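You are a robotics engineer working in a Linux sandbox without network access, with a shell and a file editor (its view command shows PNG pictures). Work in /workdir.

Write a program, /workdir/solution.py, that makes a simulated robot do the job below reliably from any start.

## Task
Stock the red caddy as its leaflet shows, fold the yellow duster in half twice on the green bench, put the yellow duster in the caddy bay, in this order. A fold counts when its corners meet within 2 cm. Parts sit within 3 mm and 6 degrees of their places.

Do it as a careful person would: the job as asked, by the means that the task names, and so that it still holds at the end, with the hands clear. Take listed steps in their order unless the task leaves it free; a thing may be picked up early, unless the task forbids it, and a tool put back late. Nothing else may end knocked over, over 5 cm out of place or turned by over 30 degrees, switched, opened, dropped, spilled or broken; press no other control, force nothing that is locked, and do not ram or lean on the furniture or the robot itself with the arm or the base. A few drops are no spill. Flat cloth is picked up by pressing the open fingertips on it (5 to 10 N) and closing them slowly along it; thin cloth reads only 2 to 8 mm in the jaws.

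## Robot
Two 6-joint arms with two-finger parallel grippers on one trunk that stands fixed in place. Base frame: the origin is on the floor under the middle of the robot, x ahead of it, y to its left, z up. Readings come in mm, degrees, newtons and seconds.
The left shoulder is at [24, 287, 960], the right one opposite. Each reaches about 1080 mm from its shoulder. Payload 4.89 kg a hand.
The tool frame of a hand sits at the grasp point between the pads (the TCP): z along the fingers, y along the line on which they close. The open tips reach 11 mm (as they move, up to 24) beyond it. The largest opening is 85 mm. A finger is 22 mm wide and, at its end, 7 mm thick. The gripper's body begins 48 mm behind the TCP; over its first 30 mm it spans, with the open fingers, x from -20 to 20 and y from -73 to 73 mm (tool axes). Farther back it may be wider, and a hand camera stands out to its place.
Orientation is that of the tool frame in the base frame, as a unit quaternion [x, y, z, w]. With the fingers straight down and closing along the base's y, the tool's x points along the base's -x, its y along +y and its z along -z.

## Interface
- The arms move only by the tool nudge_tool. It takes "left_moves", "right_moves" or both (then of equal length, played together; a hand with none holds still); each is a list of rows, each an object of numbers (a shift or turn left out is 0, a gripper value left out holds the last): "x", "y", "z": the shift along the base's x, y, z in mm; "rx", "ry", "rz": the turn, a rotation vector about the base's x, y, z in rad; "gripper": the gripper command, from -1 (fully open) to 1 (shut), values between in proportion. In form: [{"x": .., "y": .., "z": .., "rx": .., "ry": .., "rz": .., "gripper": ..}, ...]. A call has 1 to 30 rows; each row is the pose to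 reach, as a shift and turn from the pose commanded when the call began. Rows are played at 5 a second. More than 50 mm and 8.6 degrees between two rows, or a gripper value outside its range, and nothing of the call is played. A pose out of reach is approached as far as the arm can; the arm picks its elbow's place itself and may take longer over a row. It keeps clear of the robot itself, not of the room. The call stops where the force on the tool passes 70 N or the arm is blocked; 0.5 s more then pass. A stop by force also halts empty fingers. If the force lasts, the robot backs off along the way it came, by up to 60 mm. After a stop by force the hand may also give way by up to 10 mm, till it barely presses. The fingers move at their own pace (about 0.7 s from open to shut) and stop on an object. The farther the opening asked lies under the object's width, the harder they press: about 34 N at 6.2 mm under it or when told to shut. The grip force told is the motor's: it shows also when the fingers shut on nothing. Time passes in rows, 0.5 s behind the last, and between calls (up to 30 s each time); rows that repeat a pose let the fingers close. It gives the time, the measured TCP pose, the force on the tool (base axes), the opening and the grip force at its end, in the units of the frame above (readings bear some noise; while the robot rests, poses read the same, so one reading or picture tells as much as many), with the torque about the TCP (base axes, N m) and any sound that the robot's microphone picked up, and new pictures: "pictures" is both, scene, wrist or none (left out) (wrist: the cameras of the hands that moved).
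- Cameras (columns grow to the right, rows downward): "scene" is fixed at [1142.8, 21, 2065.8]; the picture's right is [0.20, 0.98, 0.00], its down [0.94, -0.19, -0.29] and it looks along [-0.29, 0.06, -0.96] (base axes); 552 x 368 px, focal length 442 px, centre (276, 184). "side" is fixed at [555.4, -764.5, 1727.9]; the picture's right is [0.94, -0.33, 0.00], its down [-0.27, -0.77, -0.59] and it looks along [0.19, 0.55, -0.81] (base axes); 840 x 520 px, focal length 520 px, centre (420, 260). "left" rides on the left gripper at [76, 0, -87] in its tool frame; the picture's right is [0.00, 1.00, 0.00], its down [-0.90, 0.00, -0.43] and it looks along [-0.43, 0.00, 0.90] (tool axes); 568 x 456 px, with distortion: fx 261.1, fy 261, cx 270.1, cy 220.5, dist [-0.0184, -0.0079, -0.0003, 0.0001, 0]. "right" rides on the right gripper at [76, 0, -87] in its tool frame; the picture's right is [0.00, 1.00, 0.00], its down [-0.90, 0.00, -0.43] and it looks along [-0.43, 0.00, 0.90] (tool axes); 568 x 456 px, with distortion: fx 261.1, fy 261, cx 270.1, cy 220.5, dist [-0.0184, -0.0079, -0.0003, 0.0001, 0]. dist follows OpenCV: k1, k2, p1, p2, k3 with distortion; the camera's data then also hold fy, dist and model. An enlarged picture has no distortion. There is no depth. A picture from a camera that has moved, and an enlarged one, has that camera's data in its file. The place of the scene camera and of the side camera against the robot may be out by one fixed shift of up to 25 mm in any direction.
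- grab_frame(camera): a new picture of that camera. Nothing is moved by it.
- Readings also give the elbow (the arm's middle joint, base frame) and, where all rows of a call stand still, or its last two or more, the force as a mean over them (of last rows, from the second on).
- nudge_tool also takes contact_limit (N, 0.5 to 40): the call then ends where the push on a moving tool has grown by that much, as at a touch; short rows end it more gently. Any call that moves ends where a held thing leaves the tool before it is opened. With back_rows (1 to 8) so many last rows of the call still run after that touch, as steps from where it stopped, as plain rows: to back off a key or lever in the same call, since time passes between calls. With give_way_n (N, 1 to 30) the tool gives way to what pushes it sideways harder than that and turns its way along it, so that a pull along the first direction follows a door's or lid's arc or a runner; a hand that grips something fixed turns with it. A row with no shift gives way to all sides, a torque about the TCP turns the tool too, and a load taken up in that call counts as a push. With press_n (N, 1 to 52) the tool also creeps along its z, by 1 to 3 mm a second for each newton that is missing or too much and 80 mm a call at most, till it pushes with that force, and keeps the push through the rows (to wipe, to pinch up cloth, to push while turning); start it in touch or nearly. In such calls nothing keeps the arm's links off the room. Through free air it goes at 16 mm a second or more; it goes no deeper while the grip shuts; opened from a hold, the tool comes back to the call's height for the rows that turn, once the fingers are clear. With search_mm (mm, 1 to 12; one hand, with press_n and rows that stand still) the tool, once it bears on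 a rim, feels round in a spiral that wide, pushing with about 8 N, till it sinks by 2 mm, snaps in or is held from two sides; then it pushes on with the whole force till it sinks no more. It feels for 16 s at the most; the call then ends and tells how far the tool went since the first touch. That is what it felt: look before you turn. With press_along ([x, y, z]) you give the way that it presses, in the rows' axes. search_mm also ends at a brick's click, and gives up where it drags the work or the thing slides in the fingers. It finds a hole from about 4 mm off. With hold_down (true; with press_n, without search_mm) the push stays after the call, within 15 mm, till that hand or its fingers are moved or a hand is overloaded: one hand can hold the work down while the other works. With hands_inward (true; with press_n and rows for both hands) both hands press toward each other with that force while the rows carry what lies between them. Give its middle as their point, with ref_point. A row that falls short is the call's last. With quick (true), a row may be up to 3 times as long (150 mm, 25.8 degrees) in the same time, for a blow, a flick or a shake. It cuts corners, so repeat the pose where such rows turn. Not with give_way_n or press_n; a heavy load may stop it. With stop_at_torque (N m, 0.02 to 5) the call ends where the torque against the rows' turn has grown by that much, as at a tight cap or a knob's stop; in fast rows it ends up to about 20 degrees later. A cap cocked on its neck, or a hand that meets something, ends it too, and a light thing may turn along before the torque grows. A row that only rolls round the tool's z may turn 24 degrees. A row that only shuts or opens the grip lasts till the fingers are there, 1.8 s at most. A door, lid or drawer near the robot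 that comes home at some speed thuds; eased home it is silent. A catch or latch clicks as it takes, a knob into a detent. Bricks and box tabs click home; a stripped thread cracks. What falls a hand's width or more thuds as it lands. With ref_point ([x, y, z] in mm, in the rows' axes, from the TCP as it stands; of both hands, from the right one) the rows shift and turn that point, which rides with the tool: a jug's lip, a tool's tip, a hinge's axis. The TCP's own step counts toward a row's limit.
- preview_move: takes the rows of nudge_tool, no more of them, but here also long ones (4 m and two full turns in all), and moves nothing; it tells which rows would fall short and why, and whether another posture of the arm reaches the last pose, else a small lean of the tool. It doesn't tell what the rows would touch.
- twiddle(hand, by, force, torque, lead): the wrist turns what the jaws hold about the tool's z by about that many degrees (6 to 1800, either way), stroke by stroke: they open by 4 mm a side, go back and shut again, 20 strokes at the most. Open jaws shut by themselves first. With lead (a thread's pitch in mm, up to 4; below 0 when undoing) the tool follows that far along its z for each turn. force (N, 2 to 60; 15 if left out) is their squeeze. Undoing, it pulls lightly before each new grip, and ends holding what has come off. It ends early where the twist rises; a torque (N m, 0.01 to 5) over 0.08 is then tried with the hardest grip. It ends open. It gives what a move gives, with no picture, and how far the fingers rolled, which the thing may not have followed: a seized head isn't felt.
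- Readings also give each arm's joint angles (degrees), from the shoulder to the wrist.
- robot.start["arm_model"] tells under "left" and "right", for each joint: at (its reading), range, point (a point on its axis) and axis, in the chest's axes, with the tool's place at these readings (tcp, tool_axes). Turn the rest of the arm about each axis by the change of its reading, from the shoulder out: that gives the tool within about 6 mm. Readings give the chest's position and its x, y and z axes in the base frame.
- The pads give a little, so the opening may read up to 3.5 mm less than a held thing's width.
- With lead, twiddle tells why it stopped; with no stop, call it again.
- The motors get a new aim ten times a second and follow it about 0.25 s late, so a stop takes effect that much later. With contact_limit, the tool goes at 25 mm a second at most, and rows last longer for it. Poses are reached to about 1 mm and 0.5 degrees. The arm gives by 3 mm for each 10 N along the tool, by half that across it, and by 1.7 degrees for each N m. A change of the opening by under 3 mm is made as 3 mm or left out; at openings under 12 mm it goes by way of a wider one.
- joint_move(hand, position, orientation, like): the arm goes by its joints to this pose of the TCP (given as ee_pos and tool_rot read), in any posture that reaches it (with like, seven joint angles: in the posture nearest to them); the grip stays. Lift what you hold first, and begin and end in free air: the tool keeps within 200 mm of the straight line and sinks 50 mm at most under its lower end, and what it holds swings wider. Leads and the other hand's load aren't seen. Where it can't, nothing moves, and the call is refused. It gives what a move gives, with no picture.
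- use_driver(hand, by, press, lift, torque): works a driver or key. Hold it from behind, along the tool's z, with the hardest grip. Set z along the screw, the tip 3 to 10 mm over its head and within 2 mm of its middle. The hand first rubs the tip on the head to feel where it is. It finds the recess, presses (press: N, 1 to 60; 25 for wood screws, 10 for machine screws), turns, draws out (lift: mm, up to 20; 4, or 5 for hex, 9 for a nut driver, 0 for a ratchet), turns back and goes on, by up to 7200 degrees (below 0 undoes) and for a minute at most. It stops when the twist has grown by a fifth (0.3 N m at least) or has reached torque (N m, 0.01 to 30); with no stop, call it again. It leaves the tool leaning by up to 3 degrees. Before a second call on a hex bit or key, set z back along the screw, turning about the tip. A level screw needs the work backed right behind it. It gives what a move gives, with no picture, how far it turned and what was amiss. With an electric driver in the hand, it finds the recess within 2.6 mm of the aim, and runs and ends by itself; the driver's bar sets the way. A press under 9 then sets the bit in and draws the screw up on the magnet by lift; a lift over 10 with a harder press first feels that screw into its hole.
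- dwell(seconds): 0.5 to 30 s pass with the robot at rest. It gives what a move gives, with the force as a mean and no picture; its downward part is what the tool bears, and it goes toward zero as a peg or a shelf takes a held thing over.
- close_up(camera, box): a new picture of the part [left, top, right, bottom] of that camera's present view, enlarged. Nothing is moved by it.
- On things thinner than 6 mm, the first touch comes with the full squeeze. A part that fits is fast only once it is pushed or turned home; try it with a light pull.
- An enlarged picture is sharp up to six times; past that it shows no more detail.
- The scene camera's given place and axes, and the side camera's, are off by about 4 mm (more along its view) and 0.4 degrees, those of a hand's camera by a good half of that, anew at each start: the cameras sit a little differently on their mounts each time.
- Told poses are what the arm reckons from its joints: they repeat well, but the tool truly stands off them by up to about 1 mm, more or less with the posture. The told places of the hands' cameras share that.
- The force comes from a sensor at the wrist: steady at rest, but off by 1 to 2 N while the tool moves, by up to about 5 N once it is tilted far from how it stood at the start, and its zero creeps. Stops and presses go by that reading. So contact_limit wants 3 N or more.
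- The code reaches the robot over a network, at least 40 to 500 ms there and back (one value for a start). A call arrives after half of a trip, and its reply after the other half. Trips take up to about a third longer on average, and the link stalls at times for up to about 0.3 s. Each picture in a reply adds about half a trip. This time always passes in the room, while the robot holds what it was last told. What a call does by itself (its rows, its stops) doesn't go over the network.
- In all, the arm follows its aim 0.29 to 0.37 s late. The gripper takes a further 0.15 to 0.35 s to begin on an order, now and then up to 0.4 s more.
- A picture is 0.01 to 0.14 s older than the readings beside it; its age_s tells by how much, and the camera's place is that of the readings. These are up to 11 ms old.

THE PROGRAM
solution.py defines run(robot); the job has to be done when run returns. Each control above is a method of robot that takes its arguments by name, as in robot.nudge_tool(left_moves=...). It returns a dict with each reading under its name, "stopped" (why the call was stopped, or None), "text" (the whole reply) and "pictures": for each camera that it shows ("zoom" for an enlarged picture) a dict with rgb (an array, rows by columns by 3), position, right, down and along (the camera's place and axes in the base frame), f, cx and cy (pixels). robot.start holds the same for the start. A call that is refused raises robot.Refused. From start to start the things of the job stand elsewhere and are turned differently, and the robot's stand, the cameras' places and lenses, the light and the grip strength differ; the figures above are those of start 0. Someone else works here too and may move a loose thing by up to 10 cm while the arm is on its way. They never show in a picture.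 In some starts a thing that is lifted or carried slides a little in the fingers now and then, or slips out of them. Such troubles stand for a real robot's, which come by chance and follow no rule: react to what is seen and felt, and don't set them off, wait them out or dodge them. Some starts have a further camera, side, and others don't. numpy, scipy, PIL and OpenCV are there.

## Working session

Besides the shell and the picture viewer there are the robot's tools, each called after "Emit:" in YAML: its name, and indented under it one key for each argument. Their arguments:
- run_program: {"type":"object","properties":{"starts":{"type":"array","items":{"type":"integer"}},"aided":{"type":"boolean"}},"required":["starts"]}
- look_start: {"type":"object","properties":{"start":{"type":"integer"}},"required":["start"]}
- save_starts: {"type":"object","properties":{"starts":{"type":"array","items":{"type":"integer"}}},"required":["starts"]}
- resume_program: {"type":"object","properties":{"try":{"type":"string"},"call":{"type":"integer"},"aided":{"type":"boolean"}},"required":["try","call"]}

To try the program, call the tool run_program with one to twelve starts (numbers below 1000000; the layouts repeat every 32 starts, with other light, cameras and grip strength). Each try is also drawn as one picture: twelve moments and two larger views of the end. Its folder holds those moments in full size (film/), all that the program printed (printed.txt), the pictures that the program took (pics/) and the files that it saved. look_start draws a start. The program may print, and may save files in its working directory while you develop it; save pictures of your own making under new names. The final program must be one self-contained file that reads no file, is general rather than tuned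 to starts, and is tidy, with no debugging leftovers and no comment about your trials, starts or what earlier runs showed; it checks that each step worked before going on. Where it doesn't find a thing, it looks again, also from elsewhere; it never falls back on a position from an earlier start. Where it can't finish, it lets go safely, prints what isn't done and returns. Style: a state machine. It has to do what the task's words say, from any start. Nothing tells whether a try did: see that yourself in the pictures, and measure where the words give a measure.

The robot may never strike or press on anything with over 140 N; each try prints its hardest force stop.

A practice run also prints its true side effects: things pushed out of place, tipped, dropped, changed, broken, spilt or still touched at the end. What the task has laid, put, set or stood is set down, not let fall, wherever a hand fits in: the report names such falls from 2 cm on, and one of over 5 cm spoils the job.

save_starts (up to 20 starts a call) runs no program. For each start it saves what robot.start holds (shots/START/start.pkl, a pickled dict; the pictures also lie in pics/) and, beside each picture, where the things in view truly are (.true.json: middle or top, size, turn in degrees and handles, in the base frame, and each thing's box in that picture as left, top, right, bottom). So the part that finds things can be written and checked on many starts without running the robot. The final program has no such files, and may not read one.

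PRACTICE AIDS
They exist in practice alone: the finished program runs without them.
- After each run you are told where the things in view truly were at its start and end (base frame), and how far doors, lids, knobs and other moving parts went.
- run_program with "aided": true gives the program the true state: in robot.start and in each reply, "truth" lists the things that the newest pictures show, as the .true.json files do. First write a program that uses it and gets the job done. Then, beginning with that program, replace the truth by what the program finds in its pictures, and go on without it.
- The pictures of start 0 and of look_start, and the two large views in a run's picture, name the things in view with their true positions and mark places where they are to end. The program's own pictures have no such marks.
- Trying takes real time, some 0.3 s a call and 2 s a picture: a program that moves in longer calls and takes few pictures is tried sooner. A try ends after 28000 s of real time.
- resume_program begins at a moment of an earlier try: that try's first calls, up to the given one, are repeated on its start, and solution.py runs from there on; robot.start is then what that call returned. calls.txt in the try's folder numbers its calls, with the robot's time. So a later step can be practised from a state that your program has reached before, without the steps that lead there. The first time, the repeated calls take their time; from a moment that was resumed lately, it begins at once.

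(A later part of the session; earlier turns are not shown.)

Emit:
run_program:
  starts: [5012,5013,5014,5016,5019,5021,5023,5024,5028,5032,5035,5039]
  aided: false

```text
start 5012: the program ran to its end; ended at 519 s after 204 calls; force stops 0; side effects: none; picture: runs/109_start5012/film.png
truly, at the start (base frame, mm): oil dropper middle [678.0, -380.0, 791.0], turned 172.0 degrees; thread locker middle [740.0, -344.0, 775.0], turned -6.0 degrees; grease pot middle [653.0, -138.0, 767.0], turned -108.0 degrees; sealant stick middle [648.0, -224.0, 777.0], turned 154.0 degrees; leak tester middle [760.0, 67.0, 787.0], turned -20.0 degrees; graphite puffer middle [681.0, 5.0, 778.0], turned -5.0 degrees; yellow duster middle [859.0, 298.0, 742.0], its own corners [[696.0, 412.0, 741.0], [728.0, 155.0, 741.0], [1021.0, 168.0, 741.0], [988.0, 462.0, 741.0]], 94% lying open; green bench top [946.0, 160.0, 740.0], turned -90.0 degrees; caddy bay top [824.0, -140.0, 744.0], turned -90.0 degrees; red caddy middle [856.0, -140.0, 753.0], turned -90.0 degrees
truly, at the end (base frame, mm): oil dropper middle [965.0, -16.0, 795.0], turned 36.0 degrees; thread locker middle [964.0, -60.0, 779.0], turned -102.0 degrees; grease pot middle [964.0, -111.0, 771.0], turned 108.0 degrees; sealant stick middle [965.0, -163.0, 781.0], turned 51.0 degrees; leak tester middle [965.0, -212.0, 791.0], turned -4.0 degrees; graphite puffer middle [964.0, -265.0, 782.0], turned -133.0 degrees; yellow duster middle [813.0, -140.0, 748.0], its own corners [[746.0, -67.0, 747.0], [743.0, -68.0, 752.0], [741.0, -70.0, 753.0], [746.0, -69.0, 745.0]], 27% lying open; green bench top [946.0, 160.0, 740.0], turned -90.0 degrees; caddy bay top [824.0, -140.0, 744.0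], turned -90.0 degrees
The job is done.

start 5013: the program ran to its end; ended at 514 s after 198 calls; force stops 0; side effects: none; picture: runs/109_start5013/film.png
truly, at the start (base frame, mm): oil dropper middle [721.0, -518.0, 791.0], turned -170.0 degrees; thread locker middle [801.0, -98.0, 775.0], turned 139.0 degrees; grease pot middle [649.0, -299.0, 767.0], turned -77.0 degrees; sealant stick middle [788.0, -497.0, 777.0], turned -49.0 degrees; leak tester middle [683.0, -60.0, 787.0], turned 50.0 degrees; graphite puffer middle [644.0, -124.0, 778.0], turned 97.0 degrees; yellow duster middle [839.0, 143.0, 742.0], its own corners [[699.0, 284.0, 741.0], [685.0, 26.0, 741.0], [976.0, -13.0, 741.0], [994.0, 282.0, 741.0]], 93% lying open; green bench top [946.0, 10.0, 740.0], turned -90.0 degrees; caddy bay top [824.0, -290.0, 744.0], turned -90.0 degrees; red caddy middle [856.0, -290.0, 753.0], turned -90.0 degrees
truly, at the end (base frame, mm): oil dropper middle [964.0, -165.0, 795.0], turned 5.0 degrees; thread locker middle [964.0, -209.0, 779.0], turned -173.0 degrees; grease pot middle [964.0, -259.0, 771.0], turned 156.0 degrees; sealant stick middle [964.0, -312.0, 781.0], turned -129.0 degrees; leak tester middle [965.0, -362.0, 791.0], turned -86.0 degrees; graphite puffer middle [965.0, -414.0, 782.0], turned -24.0 degrees; yellow duster middle [816.0, -246.0, 748.0], its own corners [[747.0, -173.0, 747.0], [745.0, -173.0, 751.0], [744.0, -179.0, 753.0], [748.0, -175.0, 745.0]], 27% lying open; green bench top [946.0, 10.0, 740.0], turned -90.0 degrees; caddy bay top [823.0, -290.0, 744.0], turned -90.0 degrees
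The job is done.

start 5014: the program ran to its end; ended at 503 s after 197 calls; force stops 0; side effects: none; picture: runs/109_start5014/film.png
truly, at the start (base frame, mm): oil dropper middle [717.0, -338.0, 791.0], turned 61.0 degrees; thread locker middle [768.0, 7.0, 775.0], turned -81.0 degrees; grease pot middle [682.0, -171.0, 767.0], turned 178.0 degrees; sealant stick middle [715.0, -236.0, 777.0], turned -5.0 degrees; leak tester middle [823.0, 41.0, 787.0], turned -82.0 degrees; graphite puffer middle [662.0, -38.0, 778.0], turned 28.0 degrees; yellow duster middle [852.0, 242.0, 742.0], its own corners [[751.0, 413.0, 741.0], [674.0, 166.0, 741.0], [947.0, 56.0, 741.0], [1037.0, 338.0, 741.0]], 94% lying open; green bench top [996.0, 110.0, 740.0], turned -90.0 degrees; caddy bay top [873.0, -190.0, 744.0], turned -90.0 degrees; red caddy middle [906.0, -190.0, 753.0], turned -90.0 degrees
truly, at the end (base frame, mm): oil dropper middle [1014.0, -67.0, 795.0], turned -74.0 degrees; thread locker middle [1015.0, -110.0, 779.0], turned -57.0 degrees; grease pot middle [1015.0, -161.0, 771.0], turned 89.0 degrees; sealant stick middle [1015.0, -213.0, 781.0], turned -117.0 degrees; leak tester middle [1015.0, -263.0, 791.0], turned -66.0 degrees; graphite puffer middle [1014.0, -316.0, 782.0], turned -108.0 degrees; yellow duster middle [863.0, -177.0, 748.0], its own corners [[793.0, -107.0, 747.0], [790.0, -105.0, 751.0], [790.0, -107.0, 753.0], [795.0, -107.0, 745.0]], 27% lying open; green bench top [996.0, 110.0, 740.0], turned -90.0 degrees; caddy bay top [873.0, -190.0, 744.0], turned -90.0 degrees
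The job is done.

start 5016: the program ran to its end; ended at 522 s after 198 calls; force stops 0; side effects: none; picture: runs/109_start5016/film.png
truly, at the start (base frame, mm): oil dropper middle [668.0, -235.0, 791.0], turned -11.0 degrees; thread locker middle [662.0, -332.0, 775.0], turned 86.0 degrees; grease pot middle [658.0, -26.0, 767.0], turned 49.0 degrees; sealant stick middle [726.0, -342.0, 777.0], turned 13.0 degrees; leak tester middle [731.0, 51.0, 787.0], turned -91.0 degrees; graphite puffer middle [619.0, 217.0, 778.0], turned -159.0 degrees; yellow duster middle [848.0, 255.0, 742.0], its own corners [[690.0, 376.0, 741.0], [710.0, 118.0, 741.0], [1005.0, 118.0, 741.0], [984.0, 413.0, 741.0]], 94% lying open; green bench top [946.0, 160.0, 740.0], turned -90.0 degrees; caddy bay top [823.0, -140.0, 744.0], turned -90.0 degrees
truly, at the end (base frame, mm): oil dropper middle [965.0, -15.0, 795.0], turned -163.0 degrees; thread locker middle [965.0, -61.0, 779.0], turned -10.0 degrees; grease pot middle [965.0, -110.0, 771.0], turned -95.0 degrees; sealant stick middle [964.0, -162.0, 781.0], turned -75.0 degrees; leak tester middle [965.0, -213.0, 791.0], turned -75.0 degrees; graphite puffer middle [965.0, -265.0, 782.0], turned -144.0 degrees; yellow duster middle [811.0, -142.0, 747.0], its own corners [[743.0, -69.0, 747.0], [743.0, -69.0, 751.0], [739.0, -74.0, 752.0], [743.0, -70.0, 745.0]], 27% lying open; green bench top [946.0, 160.0, 740.0], turned -90.0 degrees; caddy bay top [823.0, -140.0, 744.0], turned -90.0 degrees
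The job is done.

start 5019: the program ran to its end; ended at 500 s after 209 calls; force stops 0; side effects: none; picture: runs/109_start5019/film.png
truly, at the start (base frame, mm): oil dropper middle [796.0, -290.0, 791.0], turned 132.0 degrees; thread locker middle [704.0, -111.0, 775.0], turned -34.0 degrees; grease pot middle [715.0, 23.0, 767.0], turned -84.0 degrees; sealant stick middle [681.0, -178.0, 777.0], turned 81.0 degrees; leak tester middle [852.0, 136.0, 787.0], turned -69.0 degrees; graphite puffer middle [755.0, 95.0, 778.0], turned 126.0 degrees; yellow duster middle [848.0, 339.0, 742.0], its own corners [[669.0, 426.0, 741.0], [741.0, 177.0, 741.0], [1029.0, 236.0, 741.0], [949.0, 521.0, 741.0]], 94% lying open; green bench top [996.0, 210.0, 740.0], turned -90.0 degrees; caddy bay top [873.0, -90.0, 744.0], turned -90.0 degrees; red caddy middle [906.0, -90.0, 753.0], turned -90.0 degrees
truly, at the end (base frame, mm): oil dropper middle [1016.0, 33.0, 795.0], turned 148.0 degrees; thread locker middle [1016.0, -11.0, 779.0], turned -138.0 degrees; grease pot middle [1015.0, -61.0, 771.0], turned -76.0 degrees; sealant stick middle [1015.0, -113.0, 781.0], turned -38.0 degrees; leak tester middle [1016.0, -162.0, 791.0], turned -54.0 degrees; graphite puffer middle [1015.0, -215.0, 782.0], turned 141.0 degrees; yellow duster middle [862.0, -92.0, 748.0], its own corners [[792.0, -21.0, 747.0], [793.0, -19.0, 751.0], [792.0, -21.0, 753.0], [793.0, -21.0, 745.0]], 27% lying open; green bench top [996.0, 210.0, 740.0], turned -90.0 degrees; caddy bay top [873.0, -90.0, 744.0], turned -90.0 degrees
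The job is done.

start 5021: the program ran to its end; ended at 544 s after 221 calls; force stops 0; side effects: none; picture: runs/109_start5021/film.png
truly, at the start (base frame, mm): oil dropper middle [769.0, -383.0, 791.0], turned 23.0 degrees; thread locker middle [670.0, -32.0, 775.0], turned -161.0 degrees; grease pot middle [717.0, -191.0, 767.0], turned -85.0 degrees; sealant stick middle [689.0, -341.0, 777.0], turned 48.0 degrees; leak tester middle [766.0, 28.0, 787.0], turned -100.0 degrees; graphite puffer middle [689.0, -92.0, 778.0], turned 52.0 degrees; yellow duster middle [886.0, 244.0, 742.0], its own corners [[776.0, 410.0, 741.0], [712.0, 159.0, 741.0], [990.0, 64.0, 741.0], [1065.0, 350.0, 741.0]], 94% lying open; green bench top [996.0, 110.0, 740.0], turned -90.0 degrees; caddy bay top [873.0, -190.0, 744.0], turned -90.0 degrees
truly, at the end (base frame, mm): oil dropper middle [1016.0, -67.0, 795.0], turned -113.0 degrees; thread locker middle [1015.0, -111.0, 779.0], turned 46.0 degrees; grease pot middle [1015.0, -161.0, 771.0], turned 139.0 degrees; sealant stick middle [1015.0, -213.0, 781.0], turned -73.0 degrees; leak tester middle [1014.0, -263.0, 791.0], turned -85.0 degrees; graphite puffer middle [1015.0, -317.0, 782.0], turned -76.0 degrees; yellow duster middle [866.0, -179.0, 748.0], its own corners [[797.0, -109.0, 747.0], [797.0, -104.0, 751.0], [796.0, -107.0, 752.0], [797.0, -109.0, 745.0]], 26% lying open; green bench top [996.0, 110.0, 740.0], turned -90.0 degrees; caddy bay top [873.0, -190.0, 744.0], turned -90.0 degrees
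CARRY: stopped in row 8 (right hand): the held thing left the tool; the commanded pose is now the measured one
The job is done.

start 5023: the program ran to its end; ended at 525 s after 198 calls; force stops 0; side effects: none; picture: runs/109_start5023/film.png
truly, at the start (base frame, mm): oil dropper middle [702.0, -93.0, 791.0], turned 49.0 degrees; thread locker middle [717.0, 16.0, 775.0], turned -10.0 degrees; grease pot middle [692.0, -188.0, 767.0], turned -64.0 degrees; sealant stick middle [704.0, -419.0, 777.0], turned -9.0 degrees; leak tester middle [823.0, 13.0, 787.0], turned -40.0 degrees; graphite puffer middle [673.0, -30.0, 778.0], turned -131.0 degrees; yellow duster middle [812.0, 277.0, 742.0], its own corners [[653.0, 397.0, 741.0], [675.0, 139.0, 741.0], [970.0, 141.0, 741.0], [947.0, 436.0, 741.0]], 94% lying open; green bench top [996.0, 110.0, 740.0], turned -90.0 degrees; caddy bay top [874.0, -190.0, 744.0], turned -90.0 degrees
truly, at the end (base frame, mm): oil dropper middle [1015.0, -67.0, 795.0], turned -103.0 degrees; thread locker middle [1016.0, -110.0, 779.0], turned -106.0 degrees; grease pot middle [1015.0, -159.0, 771.0], turned 160.0 degrees; sealant stick middle [1016.0, -212.0, 781.0], turned -113.0 degrees; leak tester middle [1015.0, -263.0, 791.0], turned -23.0 degrees; graphite puffer middle [1016.0, -315.0, 782.0], turned 93.0 degrees; yellow duster middle [868.0, -178.0, 750.0], its own corners [[800.0, -107.0, 749.0], [797.0, -103.0, 752.0], [796.0, -109.0, 754.0], [803.0, -108.0, 745.0]], 25% lying open; green bench top [996.0, 110.0, 740.0], turned -90.0 degrees; caddy bay top [874.0, -190.0, 744.0], turned -90.0 degrees
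The job is done.

start 5024: the program ran to its end; ended at 546 s after 207 calls; force stops 0; side effects: none; picture: runs/109_start5024/film.png
truly, at the start (base frame, mm): oil dropper middle [701.0, -442.0, 791.0], turned 124.0 degrees; thread locker middle [804.0, -12.0, 775.0], turned -23.0 degrees; grease pot middle [663.0, -286.0, 767.0], turned -109.0 degrees; sealant stick middle [640.0, -454.0, 777.0], turned 31.0 degrees; leak tester middle [668.0, -77.0, 787.0], turned -7.0 degrees; graphite puffer middle [640.0, -187.0, 778.0], turned 154.0 degrees; yellow duster middle [830.0, 210.0, 742.0], its own corners [[649.0, 292.0, 741.0], [727.0, 45.0, 741.0], [1013.0, 111.0, 741.0], [927.0, 394.0, 741.0]], 94% lying open; green bench top [946.0, 60.0, 740.0], turned -90.0 degrees; caddy bay top [823.0, -240.0, 744.0], turned -90.0 degrees; red caddy middle [856.0, -240.0, 753.0], turned -90.0 degrees
truly, at the end (base frame, mm): oil dropper middle [964.0, -117.0, 795.0], turned -12.0 degrees; thread locker middle [964.0, -161.0, 779.0], turned 26.0 degrees; grease pot middle [964.0, -210.0, 771.0], turned 123.0 degrees; sealant stick middle [965.0, -262.0, 781.0], turned 167.0 degrees; leak tester middle [965.0, -311.0, 791.0], turned -143.0 degrees; graphite puffer middle [965.0, -365.0, 782.0], turned 50.0 degrees; yellow duster middle [814.0, -241.0, 748.0], its own corners [[744.0, -168.0, 749.0], [742.0, -170.0, 751.0], [742.0, -174.0, 753.0], [744.0, -171.0, 746.0]], 27% lying open; green bench top [946.0, 60.0, 740.0], turned -90.0 degrees; caddy bay top [823.0, -240.0, 744.0], turned -90.0 degrees
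The job is done.

start 5028: the program ran to its end; ended at 475 s after 202 calls; force stops 0; side effects: none; picture: runs/109_start5028/film.png
truly, at the start (base frame, mm): oil dropper middle [673.0, -289.0, 791.0], turned 71.0 degrees; thread locker middle [796.0, -369.0, 775.0], turned -170.0 degrees; grease pot middle [704.0, -138.0, 767.0], turned -17.0 degrees; sealant stick middle [854.0, 1.0, 777.0], turned 85.0 degrees; leak tester middle [703.0, 3.0, 787.0], turned -143.0 degrees; graphite puffer middle [725.0, -66.0, 778.0], turned 83.0 degrees; yellow duster middle [851.0, 280.0, 742.0], its own corners [[742.0, 446.0, 741.0], [676.0, 196.0, 741.0], [954.0, 98.0, 741.0], [1031.0, 384.0, 741.0]], 94% lying open; green bench top [996.0, 110.0, 740.0], turned -90.0 degrees; caddy bay top [873.0, -190.0, 744.0], turned -90.0 degrees
truly, at the end (base frame, mm): oil dropper middle [1015.0, -66.0, 795.0], turned -73.0 degrees; thread locker middle [1016.0, -110.0, 779.0], turned -114.0 degrees; grease pot middle [1014.0, -161.0, 771.0], turned -1.0 degrees; sealant stick middle [1015.0, -213.0, 781.0], turned 117.0 degrees; leak tester middle [1015.0, -263.0, 791.0], turned 137.0 degrees; graphite puffer middle [1015.0, -315.0, 782.0], turned -38.0 degrees; yellow duster middle [865.0, -177.0, 748.0], its own corners [[794.0, -106.0, 747.0], [794.0, -104.0, 751.0], [794.0, -109.0, 754.0], [796.0, -109.0, 745.0]], 27% lying open; green bench top [996.0, 110.0, 740.0], turned -90.0 degrees; caddy bay top [873.0, -190.0, 744.0], turned -90.0 degrees
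The job is done.

start 5032: the program ran to its end; ended at 679 s after 277 calls; force stops 0; side effects: none; picture: runs/109_start5032/film.png
truly, at the start (base frame, mm): oil dropper middle [656.0, -161.0, 791.0], turned 121.0 degrees; thread locker middle [698.0, -36.0, 775.0], turned 41.0 degrees; grease pot middle [687.0, -466.0, 767.0], turned -90.0 degrees; sealant stick middle [767.0, -35.0, 777.0], turned 159.0 degrees; leak tester middle [640.0, -66.0, 787.0], turned -16.0 degrees; graphite puffer middle [661.0, -321.0, 778.0], turned 147.0 degrees; yellow duster middle [822.0, 217.0, 742.0], its own corners [[636.0, 289.0, 741.0], [729.0, 47.0, 741.0], [1011.0, 130.0, 741.0], [907.0, 407.0, 741.0]], 94% lying open; green bench top [946.0, 60.0, 740.0], turned -90.0 degrees; caddy bay top [824.0, -240.0, 744.0], turned -90.0 degrees
truly, at the end (base frame, mm): oil dropper middle [966.0, -116.0, 795.0], turned -39.0 degrees; thread locker middle [965.0, -161.0, 779.0], turned -62.0 degrees; grease pot middle [965.0, -211.0, 771.0], turned -22.0 degrees; sealant stick middle [965.0, -263.0, 781.0], turned -153.0 degrees; leak tester middle [965.0, -313.0, 791.0], turned -160.0 degrees; graphite puffer middle [965.0, -365.0, 782.0], turned 51.0 degrees; yellow duster middle [815.0, -238.0, 748.0], its own corners [[746.0, -164.0, 746.0], [742.0, -169.0, 752.0], [744.0, -170.0, 753.0], [746.0, -167.0, 745.0]], 27% lying open; green bench top [946.0, 60.0, 740.0], turned -90.0 degrees; caddy bay top [824.0, -240.0, 744.0], turned -90.0 degrees
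CARRY: stopped in row 5 (right hand): the held thing left the tool; the commanded pose is now the measured one
CARRY: stopped in row 10 (right hand): the held thing left the tool; the commanded pose is now the measured one
CARRY: stopped in row 5 (right hand): the held thing left the tool; the commanded pose is now the measured one
The job is done.

start 5035: the program ran to its end; ended at 788 s after 289 calls; force stops 0; side effects: none; picture: runs/109_start5035/film.png
truly, at the start (base frame, mm): oil dropper middle [605.0, -408.0, 791.0], turned -19.0 degrees; thread locker middle [670.0, -238.0, 775.0], turned 4.0 degrees; grease pot middle [655.0, -124.0, 767.0], turned -74.0 degrees; sealant stick middle [821.0, -413.0, 777.0], turned -82.0 degrees; leak tester middle [856.0, 55.0, 787.0], turned -13.0 degrees; graphite puffer middle [638.0, -3.0, 778.0], turned 104.0 degrees; yellow duster middle [805.0, 256.0, 742.0], its own corners [[627.0, 345.0, 741.0], [696.0, 95.0, 741.0], [985.0, 151.0, 741.0], [908.0, 437.0, 741.0]], 94% lying open; green bench top [946.0, 110.0, 740.0], turned -90.0 degrees; caddy bay top [823.0, -190.0, 744.0], turned -90.0 degrees; red caddy middle [856.0, -190.0, 753.0], turned -90.0 degrees
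truly, at the end (base frame, mm): oil dropper middle [965.0, -67.0, 795.0], turned 135.0 degrees; thread locker middle [964.0, -111.0, 779.0], turned -112.0 degrees; grease pot middle [965.0, -160.0, 771.0], turned -18.0 degrees; sealant stick middle [965.0, -213.0, 781.0], turned -153.0 degrees; leak tester middle [966.0, -262.0, 791.0], turned 4.0 degrees; graphite puffer middle [965.0, -316.0, 782.0], turned -24.0 degrees; yellow duster middle [813.0, -191.0, 748.0], its own corners [[744.0, -116.0, 747.0], [743.0, -118.0, 751.0], [743.0, -122.0, 753.0], [745.0, -119.0, 745.0]], 27% lying open; green bench top [946.0, 110.0, 740.0], turned -90.0 degrees; caddy bay top [823.0, -190.0, 744.0], turned -90.0 degrees
CARRY: stopped in row 22 (right hand): the held thing left the tool; the commanded pose is now the measured one
CARRY: stopped in row 17 (right hand): the held thing left the tool; the commanded pose is now the measured one
LOWER: the grease pot did not go down to its place
The job is done.

start 5039: the program ran to its end; ended at 582 s after 218 calls; force stops 0; side effects: none; picture: runs/109_start5039/film.png
truly, at the start (base frame, mm): oil dropper middle [788.0, -295.0, 791.0], turned -60.0 degrees; thread locker middle [680.0, -20.0, 775.0], turned 92.0 degrees; grease pot middle [658.0, -105.0, 767.0], turned -87.0 degrees; sealant stick middle [648.0, -222.0, 777.0], turned 81.0 degrees; leak tester middle [798.0, 153.0, 787.0], turned -89.0 degrees; graphite puffer middle [658.0, -291.0, 778.0], turned 92.0 degrees; yellow duster middle [818.0, 354.0, 742.0], its own corners [[657.0, 470.0, 741.0], [685.0, 213.0, 741.0], [979.0, 221.0, 741.0], [949.0, 516.0, 741.0]], 93% lying open; green bench top [946.0, 210.0, 740.0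], turned -90.0 degrees; caddy bay top [823.0, -90.0, 744.0], turned -90.0 degrees; red caddy middle [856.0, -90.0, 753.0], turned -90.0 degrees
truly, at the end (base frame, mm): oil dropper middle [965.0, 33.0, 795.0], turned 156.0 degrees; thread locker middle [965.0, -11.0, 779.0], turned 59.0 degrees; grease pot middle [964.0, -61.0, 771.0], turned 129.0 degrees; sealant stick middle [965.0, -113.0, 781.0], turned -23.0 degrees; leak tester middle [964.0, -163.0, 791.0], turned -81.0 degrees; graphite puffer middle [964.0, -215.0, 782.0], turned -11.0 degrees; yellow duster middle [815.0, -91.0, 748.0], its own corners [[746.0, -20.0, 747.0], [742.0, -18.0, 751.0], [741.0, -23.0, 752.0], [746.0, -22.0, 745.0]], 27% lying open; green bench top [946.0, 210.0, 740.0], turned -90.0 degrees; caddy bay top [823.0, -90.0, 744.0], turned -90.0 degrees
CARRY: stopped in row 21 (right hand): the held thing left the tool; the commanded pose is now the measured one
The job is done.
```

View /workdir/runs/109_start5035/film.png

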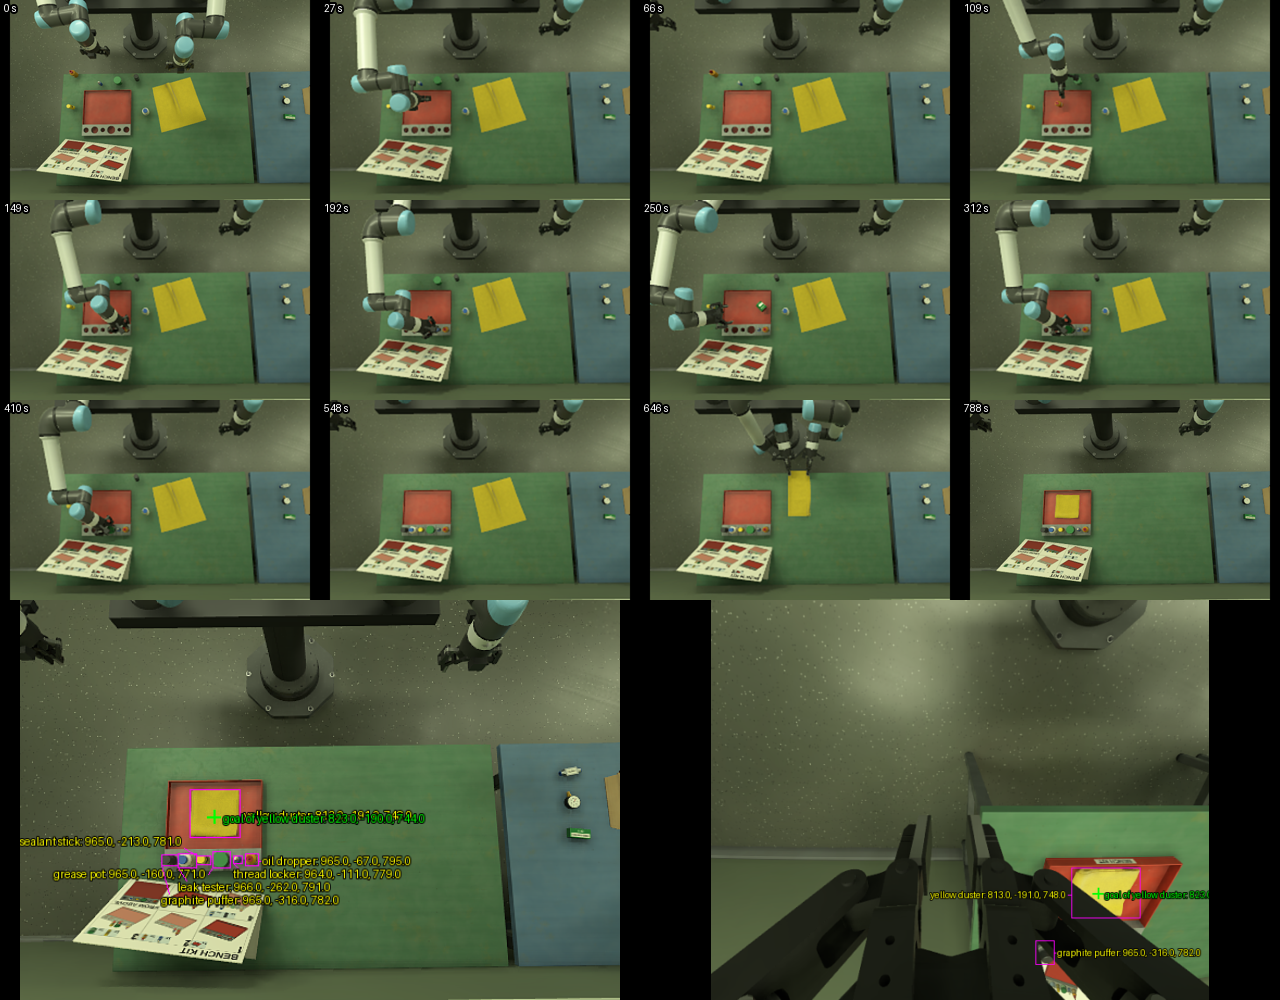

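```bash
cd /workdir && cp solution.py final_candidate5.py && cp -r src src_109 && md5sum solution.py runs/109_start5035/solution.py && grep -nEi "truth|open\(|imwrite|pickle|debug|TODO|trial|start [0-9]|sleep" solution.py; grep -n "print(" solution.py; grep -c "left the tool" runs/10[89]_*/printed.txt | grep -v ":0"
```

```text
a6e79ff5d257c2de532b9a51cb8c377d  solution.py
a6e79ff5d257c2de532b9a51cb8c377d  runs/109_start5035/solution.py
1915:            print(f"{state.name}: {setback}")
1920:        print(f"The hands could not be drawn back: {setback}")
1922:    print("Not done: " + "; ".join(undone) + "." if undone else "The job is done.")
runs/108_start4004/printed.txt:1
runs/109_start5021/printed.txt:1
runs/109_start5032/printed.txt:3
runs/109_start5035/printed.txt:2
runs/109_start5039/printed.txt:1
```

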